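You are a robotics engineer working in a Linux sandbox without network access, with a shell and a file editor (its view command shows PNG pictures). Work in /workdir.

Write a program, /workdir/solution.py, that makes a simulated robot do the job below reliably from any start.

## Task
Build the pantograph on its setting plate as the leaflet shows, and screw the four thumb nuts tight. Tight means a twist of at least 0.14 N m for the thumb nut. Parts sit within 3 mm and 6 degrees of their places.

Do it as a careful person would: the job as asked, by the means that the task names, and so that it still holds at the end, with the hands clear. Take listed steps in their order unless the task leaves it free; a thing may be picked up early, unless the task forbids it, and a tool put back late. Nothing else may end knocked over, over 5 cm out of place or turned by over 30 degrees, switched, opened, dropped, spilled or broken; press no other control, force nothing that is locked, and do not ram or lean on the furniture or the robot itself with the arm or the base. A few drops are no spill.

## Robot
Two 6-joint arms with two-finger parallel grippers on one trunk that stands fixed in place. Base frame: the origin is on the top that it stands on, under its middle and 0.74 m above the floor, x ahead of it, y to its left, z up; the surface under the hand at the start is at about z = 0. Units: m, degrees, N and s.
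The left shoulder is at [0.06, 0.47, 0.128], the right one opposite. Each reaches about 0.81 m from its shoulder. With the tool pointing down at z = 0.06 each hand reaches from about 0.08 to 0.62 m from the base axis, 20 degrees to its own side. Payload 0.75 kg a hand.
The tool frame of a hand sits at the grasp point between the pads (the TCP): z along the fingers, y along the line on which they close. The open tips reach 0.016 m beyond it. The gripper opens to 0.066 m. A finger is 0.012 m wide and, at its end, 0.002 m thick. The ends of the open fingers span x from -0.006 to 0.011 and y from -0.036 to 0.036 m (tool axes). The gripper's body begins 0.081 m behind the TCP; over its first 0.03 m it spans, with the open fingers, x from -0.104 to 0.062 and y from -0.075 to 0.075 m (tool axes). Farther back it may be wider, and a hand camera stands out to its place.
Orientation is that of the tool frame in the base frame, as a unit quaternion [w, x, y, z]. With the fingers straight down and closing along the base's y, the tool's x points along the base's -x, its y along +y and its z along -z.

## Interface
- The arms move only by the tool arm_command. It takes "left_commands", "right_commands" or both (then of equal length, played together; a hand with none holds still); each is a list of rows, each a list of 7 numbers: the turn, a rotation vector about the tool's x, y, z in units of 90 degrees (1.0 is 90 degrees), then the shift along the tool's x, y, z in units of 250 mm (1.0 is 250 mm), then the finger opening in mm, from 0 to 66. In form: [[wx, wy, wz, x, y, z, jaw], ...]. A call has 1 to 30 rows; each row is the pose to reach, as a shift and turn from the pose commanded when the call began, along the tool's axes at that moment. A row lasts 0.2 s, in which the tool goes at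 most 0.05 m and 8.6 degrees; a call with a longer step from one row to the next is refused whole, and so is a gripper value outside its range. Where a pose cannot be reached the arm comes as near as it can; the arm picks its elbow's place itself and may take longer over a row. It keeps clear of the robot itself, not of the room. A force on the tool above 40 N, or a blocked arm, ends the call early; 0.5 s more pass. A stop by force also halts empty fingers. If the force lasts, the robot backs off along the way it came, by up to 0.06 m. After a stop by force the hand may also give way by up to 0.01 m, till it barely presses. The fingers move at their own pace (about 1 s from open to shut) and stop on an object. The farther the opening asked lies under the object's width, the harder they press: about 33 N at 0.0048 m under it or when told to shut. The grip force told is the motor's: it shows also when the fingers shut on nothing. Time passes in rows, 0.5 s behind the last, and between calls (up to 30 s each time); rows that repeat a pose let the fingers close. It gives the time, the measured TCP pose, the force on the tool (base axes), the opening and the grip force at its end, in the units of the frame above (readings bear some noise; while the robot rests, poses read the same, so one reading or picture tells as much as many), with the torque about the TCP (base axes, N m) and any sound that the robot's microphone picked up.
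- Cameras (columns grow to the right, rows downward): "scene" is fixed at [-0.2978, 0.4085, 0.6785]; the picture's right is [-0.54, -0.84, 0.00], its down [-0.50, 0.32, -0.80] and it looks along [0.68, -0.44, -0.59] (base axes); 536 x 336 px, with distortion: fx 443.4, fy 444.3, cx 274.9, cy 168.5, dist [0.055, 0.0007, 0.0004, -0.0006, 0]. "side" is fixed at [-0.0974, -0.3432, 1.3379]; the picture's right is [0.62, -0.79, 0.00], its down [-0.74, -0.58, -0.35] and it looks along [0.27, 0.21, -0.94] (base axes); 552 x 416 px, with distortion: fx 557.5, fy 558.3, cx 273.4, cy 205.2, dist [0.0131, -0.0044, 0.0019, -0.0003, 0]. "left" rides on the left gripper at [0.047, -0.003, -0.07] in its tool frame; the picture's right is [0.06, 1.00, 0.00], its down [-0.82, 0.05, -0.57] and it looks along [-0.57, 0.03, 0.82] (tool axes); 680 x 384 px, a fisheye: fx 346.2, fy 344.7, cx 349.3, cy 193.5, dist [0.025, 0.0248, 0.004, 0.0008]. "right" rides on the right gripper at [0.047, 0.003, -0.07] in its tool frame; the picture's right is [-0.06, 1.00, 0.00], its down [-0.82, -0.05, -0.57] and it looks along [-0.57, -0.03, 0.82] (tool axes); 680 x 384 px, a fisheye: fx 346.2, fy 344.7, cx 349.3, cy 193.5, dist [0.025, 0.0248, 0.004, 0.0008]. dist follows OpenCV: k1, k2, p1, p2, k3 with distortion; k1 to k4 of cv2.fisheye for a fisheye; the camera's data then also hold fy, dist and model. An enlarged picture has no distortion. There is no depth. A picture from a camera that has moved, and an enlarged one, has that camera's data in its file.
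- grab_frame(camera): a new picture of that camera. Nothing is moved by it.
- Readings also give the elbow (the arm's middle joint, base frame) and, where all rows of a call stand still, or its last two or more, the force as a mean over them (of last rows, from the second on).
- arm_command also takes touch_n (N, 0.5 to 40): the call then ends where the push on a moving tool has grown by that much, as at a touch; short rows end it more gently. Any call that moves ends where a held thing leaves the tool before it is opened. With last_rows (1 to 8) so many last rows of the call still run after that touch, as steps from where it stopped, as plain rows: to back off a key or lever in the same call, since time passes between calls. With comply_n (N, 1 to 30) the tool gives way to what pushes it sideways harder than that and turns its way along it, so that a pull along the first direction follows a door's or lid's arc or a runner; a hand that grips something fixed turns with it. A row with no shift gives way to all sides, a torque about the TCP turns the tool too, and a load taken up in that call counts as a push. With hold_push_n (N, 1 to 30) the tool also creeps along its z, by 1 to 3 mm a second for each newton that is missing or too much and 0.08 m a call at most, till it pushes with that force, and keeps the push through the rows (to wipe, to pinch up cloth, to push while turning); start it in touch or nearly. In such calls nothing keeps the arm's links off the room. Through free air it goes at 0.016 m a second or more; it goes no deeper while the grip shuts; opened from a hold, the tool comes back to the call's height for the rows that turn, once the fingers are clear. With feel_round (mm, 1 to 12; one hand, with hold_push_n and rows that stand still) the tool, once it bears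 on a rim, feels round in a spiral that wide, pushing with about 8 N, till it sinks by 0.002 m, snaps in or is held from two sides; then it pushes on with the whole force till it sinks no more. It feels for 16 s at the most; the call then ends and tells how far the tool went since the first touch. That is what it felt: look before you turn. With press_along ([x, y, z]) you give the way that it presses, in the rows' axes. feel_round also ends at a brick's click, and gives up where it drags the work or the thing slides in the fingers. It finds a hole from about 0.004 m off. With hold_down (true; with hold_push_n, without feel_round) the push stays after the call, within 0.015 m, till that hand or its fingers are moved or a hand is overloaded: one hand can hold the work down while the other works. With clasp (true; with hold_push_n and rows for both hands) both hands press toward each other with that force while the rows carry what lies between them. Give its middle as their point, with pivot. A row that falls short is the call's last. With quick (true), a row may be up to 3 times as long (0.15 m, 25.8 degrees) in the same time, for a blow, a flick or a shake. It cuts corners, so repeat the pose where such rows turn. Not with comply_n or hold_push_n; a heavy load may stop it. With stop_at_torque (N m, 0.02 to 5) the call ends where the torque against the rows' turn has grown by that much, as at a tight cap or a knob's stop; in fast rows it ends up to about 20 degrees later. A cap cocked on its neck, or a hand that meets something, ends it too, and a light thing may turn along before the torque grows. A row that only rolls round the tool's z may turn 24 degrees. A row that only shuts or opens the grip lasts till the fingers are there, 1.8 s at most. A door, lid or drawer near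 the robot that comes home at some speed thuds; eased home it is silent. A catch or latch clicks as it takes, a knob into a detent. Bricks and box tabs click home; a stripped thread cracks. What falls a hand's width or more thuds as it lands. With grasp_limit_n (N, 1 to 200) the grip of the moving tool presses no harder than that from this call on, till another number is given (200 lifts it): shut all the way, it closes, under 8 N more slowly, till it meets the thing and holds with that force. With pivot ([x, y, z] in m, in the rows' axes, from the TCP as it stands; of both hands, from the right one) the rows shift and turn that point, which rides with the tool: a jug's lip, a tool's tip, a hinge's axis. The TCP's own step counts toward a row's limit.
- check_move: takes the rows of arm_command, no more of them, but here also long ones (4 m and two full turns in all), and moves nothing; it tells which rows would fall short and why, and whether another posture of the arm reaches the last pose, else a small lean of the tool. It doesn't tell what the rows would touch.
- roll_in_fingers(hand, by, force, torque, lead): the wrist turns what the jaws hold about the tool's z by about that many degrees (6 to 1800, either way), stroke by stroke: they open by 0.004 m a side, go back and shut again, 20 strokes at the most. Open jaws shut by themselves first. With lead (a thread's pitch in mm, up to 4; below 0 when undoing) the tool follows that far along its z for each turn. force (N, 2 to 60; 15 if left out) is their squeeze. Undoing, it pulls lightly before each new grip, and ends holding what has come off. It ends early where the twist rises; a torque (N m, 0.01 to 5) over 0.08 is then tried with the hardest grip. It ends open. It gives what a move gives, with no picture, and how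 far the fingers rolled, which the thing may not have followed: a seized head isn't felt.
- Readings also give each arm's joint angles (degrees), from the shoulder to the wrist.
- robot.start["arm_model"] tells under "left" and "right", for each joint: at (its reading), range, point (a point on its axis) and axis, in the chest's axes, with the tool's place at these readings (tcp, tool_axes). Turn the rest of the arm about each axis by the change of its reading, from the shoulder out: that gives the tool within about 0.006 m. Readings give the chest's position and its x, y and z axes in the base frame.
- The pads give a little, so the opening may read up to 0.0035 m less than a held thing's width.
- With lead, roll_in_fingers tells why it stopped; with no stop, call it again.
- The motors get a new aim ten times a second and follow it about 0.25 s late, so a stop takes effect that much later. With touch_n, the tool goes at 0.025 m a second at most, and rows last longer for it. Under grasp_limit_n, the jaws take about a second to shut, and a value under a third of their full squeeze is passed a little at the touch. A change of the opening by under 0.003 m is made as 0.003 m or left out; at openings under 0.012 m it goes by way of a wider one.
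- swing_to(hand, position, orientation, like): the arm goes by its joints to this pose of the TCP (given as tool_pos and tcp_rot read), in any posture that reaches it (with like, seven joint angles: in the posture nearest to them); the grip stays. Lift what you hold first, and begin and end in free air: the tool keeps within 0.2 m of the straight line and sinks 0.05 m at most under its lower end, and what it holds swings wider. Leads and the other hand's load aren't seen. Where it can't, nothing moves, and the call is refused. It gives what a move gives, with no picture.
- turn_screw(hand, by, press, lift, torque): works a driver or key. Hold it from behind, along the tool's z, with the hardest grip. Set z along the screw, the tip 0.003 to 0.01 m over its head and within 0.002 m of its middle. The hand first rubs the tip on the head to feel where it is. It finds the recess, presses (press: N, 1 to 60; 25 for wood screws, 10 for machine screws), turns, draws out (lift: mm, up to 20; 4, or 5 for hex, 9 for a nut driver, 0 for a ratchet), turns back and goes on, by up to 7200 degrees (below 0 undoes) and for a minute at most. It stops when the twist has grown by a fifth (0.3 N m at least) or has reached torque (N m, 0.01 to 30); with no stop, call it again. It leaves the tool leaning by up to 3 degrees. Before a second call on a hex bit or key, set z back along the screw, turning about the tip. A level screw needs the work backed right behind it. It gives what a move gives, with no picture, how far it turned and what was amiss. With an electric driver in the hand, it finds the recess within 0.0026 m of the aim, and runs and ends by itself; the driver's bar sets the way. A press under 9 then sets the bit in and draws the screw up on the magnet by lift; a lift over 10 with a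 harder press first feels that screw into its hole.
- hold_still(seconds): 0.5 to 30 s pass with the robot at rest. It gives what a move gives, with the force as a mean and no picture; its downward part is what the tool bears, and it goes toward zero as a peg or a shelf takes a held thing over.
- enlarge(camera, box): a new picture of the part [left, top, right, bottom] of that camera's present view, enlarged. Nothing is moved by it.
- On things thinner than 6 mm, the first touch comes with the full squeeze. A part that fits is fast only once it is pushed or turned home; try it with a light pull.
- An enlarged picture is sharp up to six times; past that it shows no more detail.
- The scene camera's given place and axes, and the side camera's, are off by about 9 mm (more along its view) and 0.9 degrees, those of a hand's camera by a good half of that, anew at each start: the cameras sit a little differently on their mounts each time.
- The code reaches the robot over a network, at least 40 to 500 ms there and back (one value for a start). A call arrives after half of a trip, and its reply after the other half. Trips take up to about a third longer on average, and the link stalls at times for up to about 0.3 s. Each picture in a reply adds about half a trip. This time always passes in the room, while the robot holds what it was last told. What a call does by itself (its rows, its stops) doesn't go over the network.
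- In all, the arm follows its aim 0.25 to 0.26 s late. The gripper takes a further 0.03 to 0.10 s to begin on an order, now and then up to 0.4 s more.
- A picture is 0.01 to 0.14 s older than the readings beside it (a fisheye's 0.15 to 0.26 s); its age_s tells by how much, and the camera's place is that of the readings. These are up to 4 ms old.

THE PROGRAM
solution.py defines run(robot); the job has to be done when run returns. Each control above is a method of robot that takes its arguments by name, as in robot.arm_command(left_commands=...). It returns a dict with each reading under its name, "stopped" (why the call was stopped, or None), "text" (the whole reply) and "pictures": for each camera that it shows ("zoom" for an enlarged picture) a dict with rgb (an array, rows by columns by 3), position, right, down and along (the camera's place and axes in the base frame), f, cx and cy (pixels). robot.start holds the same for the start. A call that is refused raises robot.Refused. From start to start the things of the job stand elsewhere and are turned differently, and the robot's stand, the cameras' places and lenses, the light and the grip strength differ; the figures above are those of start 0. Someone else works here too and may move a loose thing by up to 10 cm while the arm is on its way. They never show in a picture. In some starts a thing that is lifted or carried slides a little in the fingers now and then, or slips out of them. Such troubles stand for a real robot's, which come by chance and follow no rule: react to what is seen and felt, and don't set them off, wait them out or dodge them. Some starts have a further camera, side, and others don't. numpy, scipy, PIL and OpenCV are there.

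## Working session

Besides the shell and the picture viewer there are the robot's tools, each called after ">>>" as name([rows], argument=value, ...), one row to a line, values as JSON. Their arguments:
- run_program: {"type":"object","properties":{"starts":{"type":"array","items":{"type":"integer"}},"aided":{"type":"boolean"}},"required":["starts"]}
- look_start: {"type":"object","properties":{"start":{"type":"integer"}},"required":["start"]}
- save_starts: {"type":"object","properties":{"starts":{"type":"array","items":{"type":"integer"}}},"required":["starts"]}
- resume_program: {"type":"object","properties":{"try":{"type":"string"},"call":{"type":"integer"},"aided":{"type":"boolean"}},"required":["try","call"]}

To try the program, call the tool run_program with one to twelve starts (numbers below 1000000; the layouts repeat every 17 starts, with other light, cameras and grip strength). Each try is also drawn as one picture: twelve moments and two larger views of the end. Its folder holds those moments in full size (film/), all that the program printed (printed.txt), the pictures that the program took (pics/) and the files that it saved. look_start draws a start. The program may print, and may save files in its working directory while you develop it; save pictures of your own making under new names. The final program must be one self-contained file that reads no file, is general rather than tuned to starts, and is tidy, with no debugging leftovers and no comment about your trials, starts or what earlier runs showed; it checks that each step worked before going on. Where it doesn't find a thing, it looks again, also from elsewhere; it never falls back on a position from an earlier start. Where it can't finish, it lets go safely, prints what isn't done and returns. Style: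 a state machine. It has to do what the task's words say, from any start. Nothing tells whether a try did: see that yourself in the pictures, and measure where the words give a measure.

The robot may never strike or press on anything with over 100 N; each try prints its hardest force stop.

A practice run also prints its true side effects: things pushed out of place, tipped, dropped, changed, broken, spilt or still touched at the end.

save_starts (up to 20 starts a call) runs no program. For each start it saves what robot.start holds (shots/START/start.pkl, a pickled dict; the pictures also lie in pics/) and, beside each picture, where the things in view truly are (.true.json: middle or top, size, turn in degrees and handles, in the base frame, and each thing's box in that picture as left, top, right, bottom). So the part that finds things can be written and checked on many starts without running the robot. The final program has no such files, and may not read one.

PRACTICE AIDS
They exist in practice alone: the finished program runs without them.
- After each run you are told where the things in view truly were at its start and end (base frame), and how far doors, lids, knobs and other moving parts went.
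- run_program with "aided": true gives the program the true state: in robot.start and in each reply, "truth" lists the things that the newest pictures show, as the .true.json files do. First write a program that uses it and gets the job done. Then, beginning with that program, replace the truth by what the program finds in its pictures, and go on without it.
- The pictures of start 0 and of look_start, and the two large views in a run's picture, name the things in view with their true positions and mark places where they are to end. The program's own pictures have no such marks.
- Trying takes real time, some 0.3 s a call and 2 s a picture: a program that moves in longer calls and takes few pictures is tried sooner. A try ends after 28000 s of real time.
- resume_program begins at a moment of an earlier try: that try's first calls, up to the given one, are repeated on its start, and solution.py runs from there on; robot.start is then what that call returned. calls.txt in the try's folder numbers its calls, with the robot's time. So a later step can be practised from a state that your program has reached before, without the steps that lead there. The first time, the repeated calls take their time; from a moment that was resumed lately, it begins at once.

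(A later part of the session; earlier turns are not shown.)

```bash
cd /workdir && cat src/s50_finding.py src/s60_space.py src/s65_scene.py
```

```text
# ---------------------------------------------------------------- finding loose parts

def ground(points):
    """Height of the plate, board or table under these places."""
    x, y = np.abs(points[..., 0]), np.abs(points[..., 1])
    return np.where((x < 0.11) & (y < 0.175), 0, np.where((x < 0.15) & (y < 0.41), BOARD, TABLE))


def disc(diameter):
    return cv2.getStructuringElement(cv2.MORPH_ELLIPSE, (diameter, diameter))


def ground_map(view, cell):
    """A grid of places on the ground, their pixel places, and which of them the picture shows."""
    x, y = np.meshgrid(np.arange(-0.39, 0.33, cell), np.arange(-0.63, 0.63, cell), indexing="ij")
    points = np.stack([x, y, x], -1)
    points[..., 2] = ground(points)
    uv = view.project(points)
    return points, uv, view.shows(uv) & (angle_between(view.pose[:3, 3] - points, UP) < 52)


def board_tint(view):
    """Log red over blue of the board, against which this camera's colours are judged."""
    points, uv, seen = ground_map(view, 6 * MM)
    colour = sample(view.log_colour(1), uv)[seen & (points[..., 2] == BOARD)]
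    return np.median(colour[:, 0] - colour[:, 2])


def notice(view, kind, known):
    """Places of blobs of a post's or nut's colour and size that no known (shape, pose) explains."""
    cell = 1.5 * MM
    points, uv, seen = ground_map(view, cell)
    colour = sample(view.log_colour(pixels(view, 2)), uv)
    warmth, light = colour[..., 0] - colour[..., 2] - view.tint, colour[..., 2].copy()
    for level, share in ((0, 0.6), (BOARD, 1.0), (TABLE, 0.65)):
        region = seen & (points[..., 2] == level)
        if region.any():
            light[region] -= np.percentile(light[region], 65) + np.log(share)
    if kind is NUT:
        mask = (warmth > 0.62) | ((light > 0.6) & (points[..., 2] == BOARD))
    else:
        mask = (light < -0.1) & (warmth > 0.02) & (warmth < 0.36) & (3 * warmth - light > 0.42)
    mask = cv2.morphologyEx((mask & seen).astype(np.uint8), cv2.MORPH_OPEN, disc(2))
    mask = fill_holes(cv2.morphologyEx(mask, cv2.MORPH_CLOSE, disc(5)))
    cells = np.nonzero(mask)
    for shape, T in known:
        back = inverse(T)
        mask[cells] &= ~shape.covers(apply(back, points[cells]), apply(back, view.pose[:3, 3]), 1.5 * MM)
    depth = cv2.distanceTransform(mask, cv2.DIST_L2, 5) * cell
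    places = []
    while depth.max() > 5 * MM:
        peak = np.unravel_index(depth.argmax(), depth.shape)
        away = length(points[..., :2] - points[peak][:2])
        if depth[peak] < 20 * MM:
            ray = uv[(away < 16 * MM) & (depth > 0.6 * depth[peak])].mean(0)
            places.append(view.on_level(ray, points[peak][2] + kind.middle[2]))
        depth[away < max(24 * MM, 2 * depth[peak])] = 0
    return places


def fill_holes(mask):
    outlines, _ = cv2.findContours(mask, cv2.RETR_EXTERNAL, cv2.CHAIN_APPROX_SIMPLE)
    return cv2.drawContours(mask, outlines, -1, 1, cv2.FILLED)


def recognise(view, kind, point, count):
    """The best (score, pose) pairs of a post or nut near a point, from all ways that it may lie."""
    eye = view.pose[:3, 3]
    far = length(point - eye)
    frame = pose(turn_onto(UP, point - eye), point)
    half, reach, bins = 50, 13, 16
    grid = np.stack(np.meshgrid(*[np.arange(-half, half + 1) * MM] * 2, [0.0]), -1)[:, :, 0]
    uv = view.project(apply(frame, grid))
    patch = sample(view.log_colour(pixels(view, 0.6 * MM / far * 1000)), uv)
    looks = np.array([ANY, BLACKER, YELLOWER, DARKER])
    dx, dy = (cv2.Sobel(patch, cv2.CV_32F, *order) / 3 for order in ((1, 0), (0, 1)))
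    turns = np.arange(bins)[:, None, None, None] * 2 * np.pi / bins
    steps = dx * np.cos(turns) + dy * np.sin(turns)
    across = length(np.roll(steps, bins // 4, 0))
    strength = edge_strength(0 * steps, 0 * steps, steps, looks[:, None, None, None]) - 0.7 * across
    strength = np.tanh(np.maximum(strength, 0) / 0.2).reshape(-1, *patch.shape[:2])
    maps = np.array([np.where(view.shows(uv), (m + cv2.dilate(m, disc(3))) / 2, 0.2) for m in strength])
    windows = np.lib.stride_tricks.sliding_window_view(maps, (2 * reach + 1,) * 2, (1, 2))
    found = []
    for tilt in np.arange(0, 181, 10):
        sector = 360 / len(kind.likes)
        for side in np.linspace(0, sector, int(sector * np.sin(np.radians(tilt)) / 12) + 1, endpoint=False):
            facing = turn("y", 180 - tilt) @ turn("z", side) @ pose(p=-kind.middle)
            rows = kind.shape.edges(apply(inverse(facing), [0, 0, -far]))
            size, rows = len(rows), rows[::len(rows) // 80 + 1]
            look = length(rows[:, None, 9:] - looks).argmin(1)
            poses = turn("z", np.arange(0, 360, 10)) @ facing
            places, normals = project_edges(Pinhole(far), poses, rows)
            ij = np.clip(np.rint(places / MM).astype(int) + half - reach, 0, 2 * (half - reach))
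            which = look * bins + np.rint(heading(normals) / 360 * bins).astype(int) % bins
            scores = windows[which, ij[..., 1], ij[..., 0]].mean(1)
            scores = (scores - 0.45) * np.sqrt(size)
            scores[apply(frame @ poses, kind.points)[..., 2].min(1) < point[2] - 0.02] = -np.inf
            roll, y, x = np.unravel_index(scores.argmax(), scores.shape)
            found.append((scores.max(), frame @ shift((x - reach) * MM, (y - reach) * MM) @ poses[roll]))
    return sorted(found, key=lambda pair: -pair[0])[:count]


class Pinhole:
    """A camera on the z axis, this far before the origin, that draws at full size there."""

    def __init__(self, far):
        self.far = far

    def project(self, points):
        return points[..., :2] * self.far / (self.far + points[..., 2:])


def hovering(kind, T):
    """How far a part's lowest place is over the ground; below zero it would be sunk into it."""
    points = apply(T, kind.points)
    return min(SETTING.gap(points).min(), points[:, 2].min() - TABLE)


def at_rest(kind, T):
    """T laid flat on the ground, if it nearly lies so."""
    floors = (T @ kind.likes[:, None] @ inverse(kind.rests)).reshape(-1, 4, 4)
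    floor, middle = floors[floors[:, 2, 2].argmax()], apply(T, kind.middle)
    level = pose(turn_onto(floor[:3, 2], UP), middle) @ pose(p=-middle)
    foot = (level @ floor)[:3, 3]
    flat = raised(level @ T, ground(foot) - foot[2])
    alike = angle_between(floor[:3, 2], UP) < 6 and abs(ground(foot) - foot[2]) < 2.5 * MM
    return flat if alike and hovering(kind, flat) > -0.5 * MM else T


def locate(views, kind, point, others):
    """The fit of a post or nut near a point that pictures from two sides bear out best."""
    def merit(fit):
        return fit.merit - 6 * max(-hovering(kind, fit.T) / MM - 1.5, 0)

    trials = []
    for view, other in (views, views[::-1]):
        for _, T in recognise(view, kind, point, 8):
            ray = unit(apply(T, kind.middle) - view.pose[:3, 3])
            poses = pose(p=np.outer(np.r_[0, -21:22:1.5] * MM, ray)) @ T
            trials.append(fit_shape(views, kind.shape, best_pose(other, kind.shape, poses, 8), (8, 6, 4), others))
    fits = [fit_shape(views, kind.shape, fit.T, (4, 3, 3, 3), others) for fit in sorted(trials, key=merit)[-5:]]
    return max(fits, key=merit)


def notice_holes(view):
    """Pixel places of dark round spots with wood all round them."""
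    cell = 1.25 * MM
    points = ground_map(view, cell)[0]
    points[..., 2] = RAILS + 7 * MM
    uv = view.project(points)
    colour = sample(view.log_colour(0.8), uv)
    red = np.where(view.shows(uv), colour[..., 0], 0).astype(np.float32)
    ring = np.zeros((11, 11), np.uint8)
    cv2.circle(ring, (5, 5), 5, 1)
    warmth = cv2.erode(colour[..., 0] - colour[..., 2] - np.float32(view.tint), ring)
    depth = cv2.erode(red, ring) - cv2.blur(red, (3, 3))
    peaks = (depth > 0.12) & (depth >= cv2.dilate(depth, disc(13))) & (warmth > 0.1) & (red > 0)
    return uv[peaks][np.argsort(-depth[peaks])[:25]]


def fit_bar(views, kind, T, others, scales=(12, 8, 6, 4, 3, 3)):
    return fit_shape(views, kind.shape, T, scales, others, (T, np.eye(4), spread((1.0, 6, 6), 12)))


def overlap(kind, T, other, place):
    """Whether two bars would lie along each other."""
    inside = other.shape.gap(apply(inverse(place) @ T, kind.points)) < 8 * MM
    return inside.mean() > 0.35


def find_bars(views, others):
    """(kind, pose) of all bars that the pictures show, found by their pairs of holes."""
    holes = [(view, notice_holes(view)) for view in views]
    guesses = []
    for level in (17 * MM, 6 * MM, -8 * MM):
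        points = np.vstack([view.on_level(uv, level) for view, uv in holes])
        for i, j in np.argwhere(np.abs(length(points[:, None] - points) - 0.1125) < 6 * MM):
            middle = pose(p=(points[i] + points[j]) / 2) @ turn("z", heading(points[j] - points[i]))
            guesses += [(kind, middle @ shift(-(kind.holes[0] + 56.25) * MM, 0, -7 * MM)) for kind in BARS]
    fits = []
    for kind in BARS:
        poses = np.array([T for other, T in guesses if other is kind]).reshape(-1, 4, 4)
        if not len(poses):
            continue
        rows = kind.shape.edges(UP)[::2]
        scores = sum(score_poses(view, poses, rows, pixels(view, 7)) for view in views)
        for _ in range(8):
            T = poses[scores.argmax()]
            fits.append((kind, fit_bar(views, kind, T, others)))
            scores[(length(poses[:, :3, 3] - T[:3, 3]) < 0.02) & (poses[:, :3, 0] @ T[:3, 0] > 0.98)] = 0
    bars = []
    for kind, fit in sorted(fits, key=lambda pair: (0.6 - pair[1].support) * pair[1].count):
        if fit.support > 0.62 and not any(overlap(kind, fit.T, *bar) or overlap(*bar, kind, fit.T) for bar in bars):
            bars.append((kind, fit.T))
    return bars
# ---------------------------------------------------------------- free space

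def robot_shape():
    """The robot's pole and the feet of its arms, in the base frame."""
    shape = Shape(1.0)
    for height, radius in ((90, 55), (800, 28)):
        shape.cylinder(0, 0, 0, height, radius, None)
    for y in (-470, 470):
        for height, radius in ((25, 112), (120, 95), (170, 65)):
            shape.cylinder(60, y, 0, height, radius, None)
    return shape


def leaflet_slab():
    """The leaning leaflet with its foot, in a frame that leans with it."""
    shape = Shape(1.0)
    shape.box((-12, -220, -30), (80, 220, 300), None)
    return shape


def gaps(points, obstacles, enough=0.06, floor=TABLE):
    """How far each point is from the table, the wall and the (shape, pose) obstacles."""
    flat = points.reshape(-1, 3)
    gap = np.minimum((flat[:, 1:] - [WALL, floor]).min(-1), enough)
    for shape, T in obstacles:
        local = apply(inverse(T), flat)
        near = ((local > shape.low - enough) & (local < shape.high + enough)).all(-1)
        if near.any():
            gap[near] = np.minimum(gap[near], shape.gap(local[near]))
    return gap.reshape(points.shape[:-1])


def ways_to(arm, T):
    """Joint paths to a tool pose: the direct one, then ever higher ones, some with the arm drawn in."""
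    end = arm.joints_for(T)
    ways = [[end]]
    for level in (0.075, 0.105, 0.15):
        up, over = (arm.joints_for(raised(P, max(level - P[2, 3], 0))) for P in (arm.tool, T))
        ways += [[up, end], [over, end], [up, over, end]]
        ways += [[up, (up + over) / 2 + draw * np.array([0, -1, 1.2, 0, -0.2, 0]), over, end]
                 for draw in (4, 10, 22, -10, -22)]
    return [np.vstack([np.vstack([arm.joint_path(a, b), b]) for a, b in zip([arm.q, *way], way)])[:-1]
            for way in ways]


def travel(arm, T, obstacles, load=np.zeros((0, 3))):
    """Take the tool to T on the first way that clears everything, by a wide margin if there is one."""
    hand = hand_points(max(arm.width, arm.jaw))
    points = np.vstack([hand, load])
    wide = np.r_[np.clip(0.02 - 0.15 * hand[:, 2], 0.018, 0.03), np.full(len(load), 0.016)]
    ends = np.array([arm.tool, arm.calibration.tool(arm.joints_for(T))])
    for margin in (wide, 0.4 * wide):
        spare = (gaps(apply(ends, points), obstacles) - margin).min(-1)
        for path in ways_to(arm, T):
            tools = arm.calibration.tool(path)
            away = length(tools[:, None, :3, 3] - ends[:, :3, 3])
            needed = np.minimum((spare + 0.3 * away).min(-1) - 0.006, 0)
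            clear = (gaps(apply(tools, points), obstacles) - margin).min(-1) > needed
            if clear.all() and arm.link_gap(path[1:]).min(initial=1) > 0.006:
                return arm.follow(path)
    raise NoWay(f"no free way for the {arm.name} arm")


def viewpoints(arm, points, far, obstacles):
    """Tool poses from which the hand camera sees points ahead of the fingers, with their costs."""
    yaw, pitch = (a.ravel() for a in np.meshgrid(np.arange(-180, 180, 20), (-30, -15, 0, 15, 30)))
    T = hand_down(np.zeros(3), yaw, pitch)
    mount = arm.calibration.mount()
    T[:, :3, 3] = points.mean(0) - apply(T, mount[:3, 3] + far * np.array([-0.29, 0, 0.957]))
    cost = arm.strain(T) + (pitch / 40) ** 2 + length(arm.calibration.joints(T) - arm.q) / 200
    free = np.isfinite(cost) & (gaps(apply(T, hand_points(arm.WIDEST)), obstacles).min(-1) > 0.02)
    T, cost = T[free], cost[free]
    seen = arm.sees(T, points)
    for shape, place in obstacles[1:]:
        back = inverse(place)
        for row, eye in zip(seen, apply(back @ T, mount[:3, 3])):
            row &= ~shape.covers(apply(back, points), eye, 0)
    return T, cost + 4 * (1 - seen.mean(-1))
# ---------------------------------------------------------------- what lies where

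class Part:
    """A part at its last known pose."""

    def __init__(self, kind, T):
        self.kind, self.T = kind, T
        self.job = None  # the name of its place, once it sits there
        self.failures = 0
        self.bad_holds = []  # tool poses from which it could not be taken

    @property
    def middle(self):
        return apply(self.T, self.kind.middle)

    @property
    def points(self):
        return apply(self.T, self.kind.points)


class Scene:
    """All that the pictures have shown so far."""

    def __init__(self):
        self.fixtures = [(SETTING, np.eye(4))]
        self.parts, self.phantoms = [], []
        self.plate, self.plate_lost = np.eye(4), False

    def move_plate(self, T):
        for part in self.parts:
            if part.job:
                part.T = T @ inverse(self.plate) @ part.T
        self.plate, self.plate_lost = T, False

    def loose(self, kind):
        return [part for part in self.parts if part.kind is kind and not part.job]

    def obstacles(self, but=None):
        return self.fixtures + [(part.kind.shape, part.T) for part in self.parts if part is not but]

    def occluders(self, but=None):
        """(shape, pose, margin) of what may hide some edges of a part."""
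        near = [part for part in self.parts if part is not but
                and (not but or length(part.middle - but.middle) < 0.07 + part.kind.radius + but.kind.radius)]
        return [(SETTING, np.eye(4), -0.5 * MM)] + [(part.kind.shape, part.T, 0.3 * MM) for part in near]

    def in_view(self, view, points):
        """Which points a picture shows from well above, with nothing known before them."""
        eye = view.pose[:3, 3]
        seen = view.shows(view.project(points), 15) & (angle_between(eye - points, UP) < 46)
        for shape, T in self.fixtures[1:]:
            seen &= ~shape.covers(apply(inverse(T), points), apply(inverse(T), eye), 0)
        return seen

    def take_in(self, view):
        """Add the posts and nuts that a wide picture shows, and forget those that are gone."""
        known = [(FITTINGS, np.eye(4))] + self.fixtures[1:]
        known += [(part.kind.shape, part.T) for part in self.parts if part.job or part.kind.is_bar]
        for kind in (POST, NUT):
            places = notice(view, kind, known)
            for part in self.loose(kind):
                if (not lies_near(part.middle, places, 0.014) and self.in_view(view, part.points).all()
                        and recognise(view, kind, part.middle, 1)[0][0] < LIKENESS):
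                    self.parts.remove(part)
            for place in places:
                if lies_near(place, [part.middle for part in self.loose(kind)] + self.phantoms, 0.014):
                    continue
                score, T = recognise(view, kind, place, 1)[0]
                found = Part(kind, T)
                taken = [part.middle for part in self.parts if not part.kind.is_bar]
                if score > LIKENESS and not lies_near(found.middle, taken, 0.014):
                    self.parts.append(found)

    def take_in_bars(self, views):
        """Add the loose bars that wide pictures show, in place of those known there before."""
        seated = [part for part in self.parts if part.job and part.kind.is_bar]
        for kind, T in find_bars(views, [(part.kind.shape, part.T, 0.3 * MM) for part in seated]):
            same = [part for part in self.parts if part.kind.is_bar and overlap(kind, T, part.kind, part.T)]
            if not any(part.job for part in same):
                self.parts = [part for part in self.parts if part not in same] + [Part(kind, T)]


LIKENESS = 2.5


def lies_near(point, places, reach):
    return any(length((place - point)[:2]) < reach for place in places)
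```

```bash
cd /workdir && cat src/s70_plan.py src/s75_skills.py
```

```text
# ---------------------------------------------------------------- planning

class Job:
    """A part's place in the pantograph; depth is how far above it the part is still free."""

    def __init__(self, name, kind, joints, z, depth):
        self.name, self.kind, self.depth = name, kind, depth * MM
        ends = np.array([JOINTS[joint] for joint in joints]) * MM
        self.seat = shift(*ends.mean(0), z * MM) @ turn("z", heading(ends[-1] - ends[0]))
        self.part, self.done = None, False
        self.screwed, self.met, self.tight = 0.0, False, False


def leaflet_jobs():
    """The steps of the leaflet in their order."""
    return ([Job(f"post {name}", POST, name, -6, 6) for name in "BACD"]
            + [Job("long bar", LONG_BAR, ("pivot", "B"), 10, 22.5),
               Job("short bar D-C", SHORT_BAR, "DC", 10, 22.5),
               Job("short bar A-D", SHORT_BAR, "AD", 17, 15.5),
               Job("pencil bar", PENCIL_BAR, ("B", "pencil"), 17, 15.5)]
            + [Job(f"nut {name}", NUT, name, (NUT_SEAT + THREAD) / MM, 3.5) for name in "CBDA"])


class Leg:
    """One carry: by which arm, with the tool where on the part, and to what pose of the part."""

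    def __init__(self, arm, like, grasp, goal, final):
        self.arm, self.like, self.grasp, self.goal, self.final = arm, like, grasp, goal, final


def hold_cost(arm, tools, opening, obstacles):
    """What it costs an arm to stand at tool poses with its fingers round a part; inf if it can't."""
    cost = np.full(tools.shape[:-2], np.inf)
    able = (tools[..., 2, 2] < -0.55) & (np.abs(tools[..., 2, 1]) < 0.6)
    cost[able] = (arm.strain(tools[able]) + (tools[able][:, 2, 1] / 0.4) ** 2
                  + 0.3 * np.minimum(arm.strain(raised(tools[able], 0.04)), 3))
    able = np.isfinite(cost)
    hand = hand_points(opening)
    back = 0.016 - hand[:, 2]
    spare = gaps(apply(tools[able], hand), obstacles, 0.03) - np.minimum(0.1 * back, 0.012)
    tight = np.clip(1 - spare[:, back > 0].min(-1) / (6 * MM), 0, 1)
    cost[able] += np.where(spare.min(-1) > 0.3 * MM, 3 * tight ** 2, np.inf)
    return cost


def grasp_costs(arms, kind, T, obstacles, likes):
    """Costs of holding a part at T, by [like, arm, grasp]."""
    tools = (T @ likes)[:, None] @ kind.grasps
    return np.stack([hold_cost(arm, tools, kind.opening, obstacles) + kind.grasp_costs for arm in arms], 1)


def pick_costs(arms, part, obstacles):
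    """Costs of taking a part where it lies, by [like, arm, grasp]; holds that failed count against it."""
    kind = part.kind
    tools = (part.T @ kind.likes)[:, None, None] @ kind.grasps
    doubt = sum(np.maximum(4 - distance(tools, tool)[1] / 15, 0) for tool in part.bad_holds)
    return grasp_costs(arms, kind, part.T, obstacles, kind.likes) + doubt


def resting_places(kind, obstacles):
    """Poses in which a part can be set down on level, free ground beside the plate."""
    x, y = (a.ravel() for a in np.meshgrid(np.arange(-0.27, 0.1, 0.02), np.arange(-0.4, 0.41, 0.02)))
    spots = np.stack([x, y, ground(np.stack([x, y], -1))], -1)
    spots = spots[spots[:, 2] < 0]
    spots = spots[np.argsort(length(spots - (-0.18, 0, TABLE)))]
    things = [(FITTINGS, np.eye(4))] + obstacles[1:]
    places = []
    for index, rest in enumerate(kind.rests):
        for yaw in np.arange(0, 360 if index else 360 / len(kind.likes), 15 if kind.is_bar else 30):
            T = pose(p=spots) @ turn("z", yaw) @ rest
            points = apply(T, kind.points)
            rim = points[:, :, None] + (15 if index else 6) * MM * SIDES
            free = (ground(rim) == spots[:, None, None, 2]).all((1, 2))
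            free &= gaps(points, things, 0.04, floor=-1).min(-1) > 0.035
            for _ in range(4 if kind.is_bar else 12):
                if free.any():
                    places.append(T[free.argmax()])
                    free &= length(spots - spots[free.argmax()]) > 0.065
    return places


def plan(arms, part, seat, obstacles):
    """The first leg of the cheapest way for a part to its seat, with new grips on the way."""
    kind, regrip = part.kind, 3.0
    first = pick_costs(arms, part, obstacles)
    goals, costs = [seat], [grasp_costs(arms, kind, seat, obstacles, kind.likes).min(0)]
    if (first.min(0) + costs[0]).min() > regrip + 1:
        places = resting_places(kind, obstacles)
        goals += places
        costs += [grasp_costs(arms, kind, T, obstacles, kind.likes[::len(kind.likes) // 8 or 1]).min(0)
                  for T in places]
    costs = np.array(costs)
    legs = (costs[:, None] + costs).min((-1, -2)) + regrip
    to_go = np.r_[0, np.full(len(goals) - 1, np.inf)]
    for _ in range(3):
        to_go = np.minimum(to_go, (legs + to_go).min(-1))
    total = first.min(0) + costs + to_go[:, None, None]
    if not np.isfinite(total.min()):
        raise Mishap(f"no way to take the {kind.name} to its place")
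    goal, arm, grasp = np.unravel_index(total.argmin(), total.shape)
    return Leg(arms[arm], kind.likes[first[:, arm, grasp].argmin()], kind.grasps[grasp], goals[goal], goal == 0)
# ---------------------------------------------------------------- looking and handling

def ball(middle, radius):
    return middle + radius * np.vstack([np.eye(3), -np.eye(3)])


def way_out(tool):
    """The steepest way up in the plane of the pads."""
    return unit(UP - tool[:3, 1] * tool[2, 1])


def backed_off(tool, far):
    return pose(p=far * way_out(tool)) @ tool


def park(arm, scene):
    rest = arm.chain.joints(hand_down((0.30, arm.side * 0.50, 0.25), 0))
    if np.abs(rest - arm.q).max() > 5:
        arm.jaw = arm.WIDEST
        travel(arm, arm.calibration.tool(rest), scene.obstacles())


def look_from(arm, scene, points, far, earlier=()):
    """Bring the camera to see these points, if it can from another side than earlier pictures."""
    tools, cost = viewpoints(arm, points, far, scene.obstacles())
    sight = (tools @ arm.calibration.mount())[:, :3, 3] - points.mean(0)
    for view in earlier:
        cost += np.maximum(35 - angle_between(sight, view.pose[:3, 3] - points.mean(0)), 0) / 8
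    arm.jaw = arm.WIDEST
    for index in np.argsort(cost)[:6]:
        try:
            return travel(arm, tools[index], scene.obstacles())
        except NoWay:
            continue
    raise NoWay(f"the {arm.name} camera cannot get a view")


def picture_of(arm, part):
    """A wide picture of a bar, or an enlarged one of a small part."""
    return arm.look(None if part.kind.is_bar else ball(part.middle, part.kind.radius + 0.008))


def refit(views, part, scene, frame, sigmas):
    """Fit a part that can only have moved a little, in the axes of a frame, from its known pose."""
    shape, others = part.kind.shape, scene.occluders(part)
    prior = (part.T, inverse(part.T) @ frame, sigmas)
    starts = [part.T, best_pose(views[0], shape, scatter(part.T, frame, sigmas, 1500), 8, others)]
    fits = [fit_shape(views, shape, T, (10, 8, 6, 4, 3, 3), others, prior) for T in starts]
    return max(fits, key=lambda fit: fit.merit)


def sight_plate(view, scene):
    """Follow the plate in a wide picture: it may have slid, and the arm may be a little off."""
    others, T = scene.occluders()[1:], scene.plate
    if scene.plate_lost:
        for size, mrad in ((40, 30), (12, 16), (4, 8)):
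            T = best_pose(view, PLATE, scatter(T, T, spread((0, 0, size / 4), (size, size, 0)), 4000), mrad)
    T = shift(*T[:2, 3]) @ turn("z", heading(T[:3, 0]))
    fit = fit_shape([view], PLATE, T, (16, 12, 8, 6, 4, 3, 2, 2), others,
                    (T, np.eye(4), spread((0.15, 0.15, 0.6), (2.5, 2.5, 0.6))))
    if fit.support < 0.5:
        scene.plate_lost = True
        raise Mishap("the plate is not where it was")
    scene.move_plate(fit.T)


# ---------------------------------------------------------------- turning nuts

STROKE_ANGLE = 308
TIGHT = 0.27  # N m as read: well over the 0.14 that is asked, since the wrist's friction is in it


def turning_pose(arm, nut):
    """Tool pose at the start of a stroke; it leans a little where that keeps the elbow bent."""
    point = np.r_[nut.middle[:2], (NUT_SEAT + nut.T[2, 3]) / 2 + 9.8 * MM]
    leans = np.arange(0, 12, 0.25)
    tools = (hand_down(point, heading(point - arm.shoulder), -leans)
             @ shift(z=-11 * MM) @ turn("z", -STROKE_ANGLE / 2))
    bends = np.maximum(arm.calibration.joints(tools)[:, 2], 1)
    return tools[((leans / 4) ** 2 + (28 / bends) ** 2).argmin()]


def tip_height(tool):
    return apply(tool, [0, 0, 0.016])[2]


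def grips_well(arm, nut, clear=3 * MM):
    """Whether the pads have the nut's rim, with their tips clear of the bar under it."""
    return arm.holds(NUT) and NUT_SEAT + clear < tip_height(arm.tool) < nut.T[2, 3] + 7 * MM


class Stance:
    """An arm that stands over a nut and moves only its shoulder and its roll, and so stays centred."""

    def __init__(self, arm):
        self.arm, self.q = arm, arm.q + arm.sag

    def aim(self, dip=0.0, roll=None):
        roll = self.arm.q[5] if roll is None else roll
        self.arm.aim_joints(np.r_[self.q[0], self.q[1] + dip, self.q[2:5], roll])

    def bear_down(self, roll=None):
        """Weigh lightly on the gripped nut, so that its post stays in the pocket."""
        self.aim(self.arm.lag(self.q)[1][1] + 0.3, roll)

    def turn_back(self, height):
        """Roll the open hand back. Near full stretch its height wanders, so it goes over the top."""
        arm = self.arm
        if arm.q[2] > 38 and abs(tip_height(arm.tool) - height) < 1.3 * MM:
            return self.aim(0, self.q[5])
        self.aim(-2.2)
        self.aim(-2.2, self.q[5])
        dip = arm.q[1] + arm.sag[1] + arm.lag(self.q)[1][1] - self.q[1]
        while (over := tip_height(arm.tool) - height) > 1 * MM and dip < 2.5:
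            dip += np.degrees(max(0.6 * over, 1.5 * MM) / length(arm.tool[:3, 3] - arm.shoulder))
            self.aim(dip, self.q[5])
        self.q[1] = arm.q[1] + arm.sag[1]
        self.aim()

    def draw_tight(self, nut):
        """Turn the gripped nut in small steps; gives whether it came tight before it began to slip."""
        arm = self.arm
        place, roll = arm.tool[:2, 3], arm.q[5]
        while roll < STROKE_ANGLE / 2 and length(arm.tool[:2, 3] - place) < 2.5 * MM:
            roll += np.clip((TIGHT - arm.twist) / 0.02, 2.5, 12)
            self.bear_down(roll)
            if not grips_well(arm, nut, 1.5 * MM):
                break
            if arm.twist > TIGHT:
                return True
        return False
```

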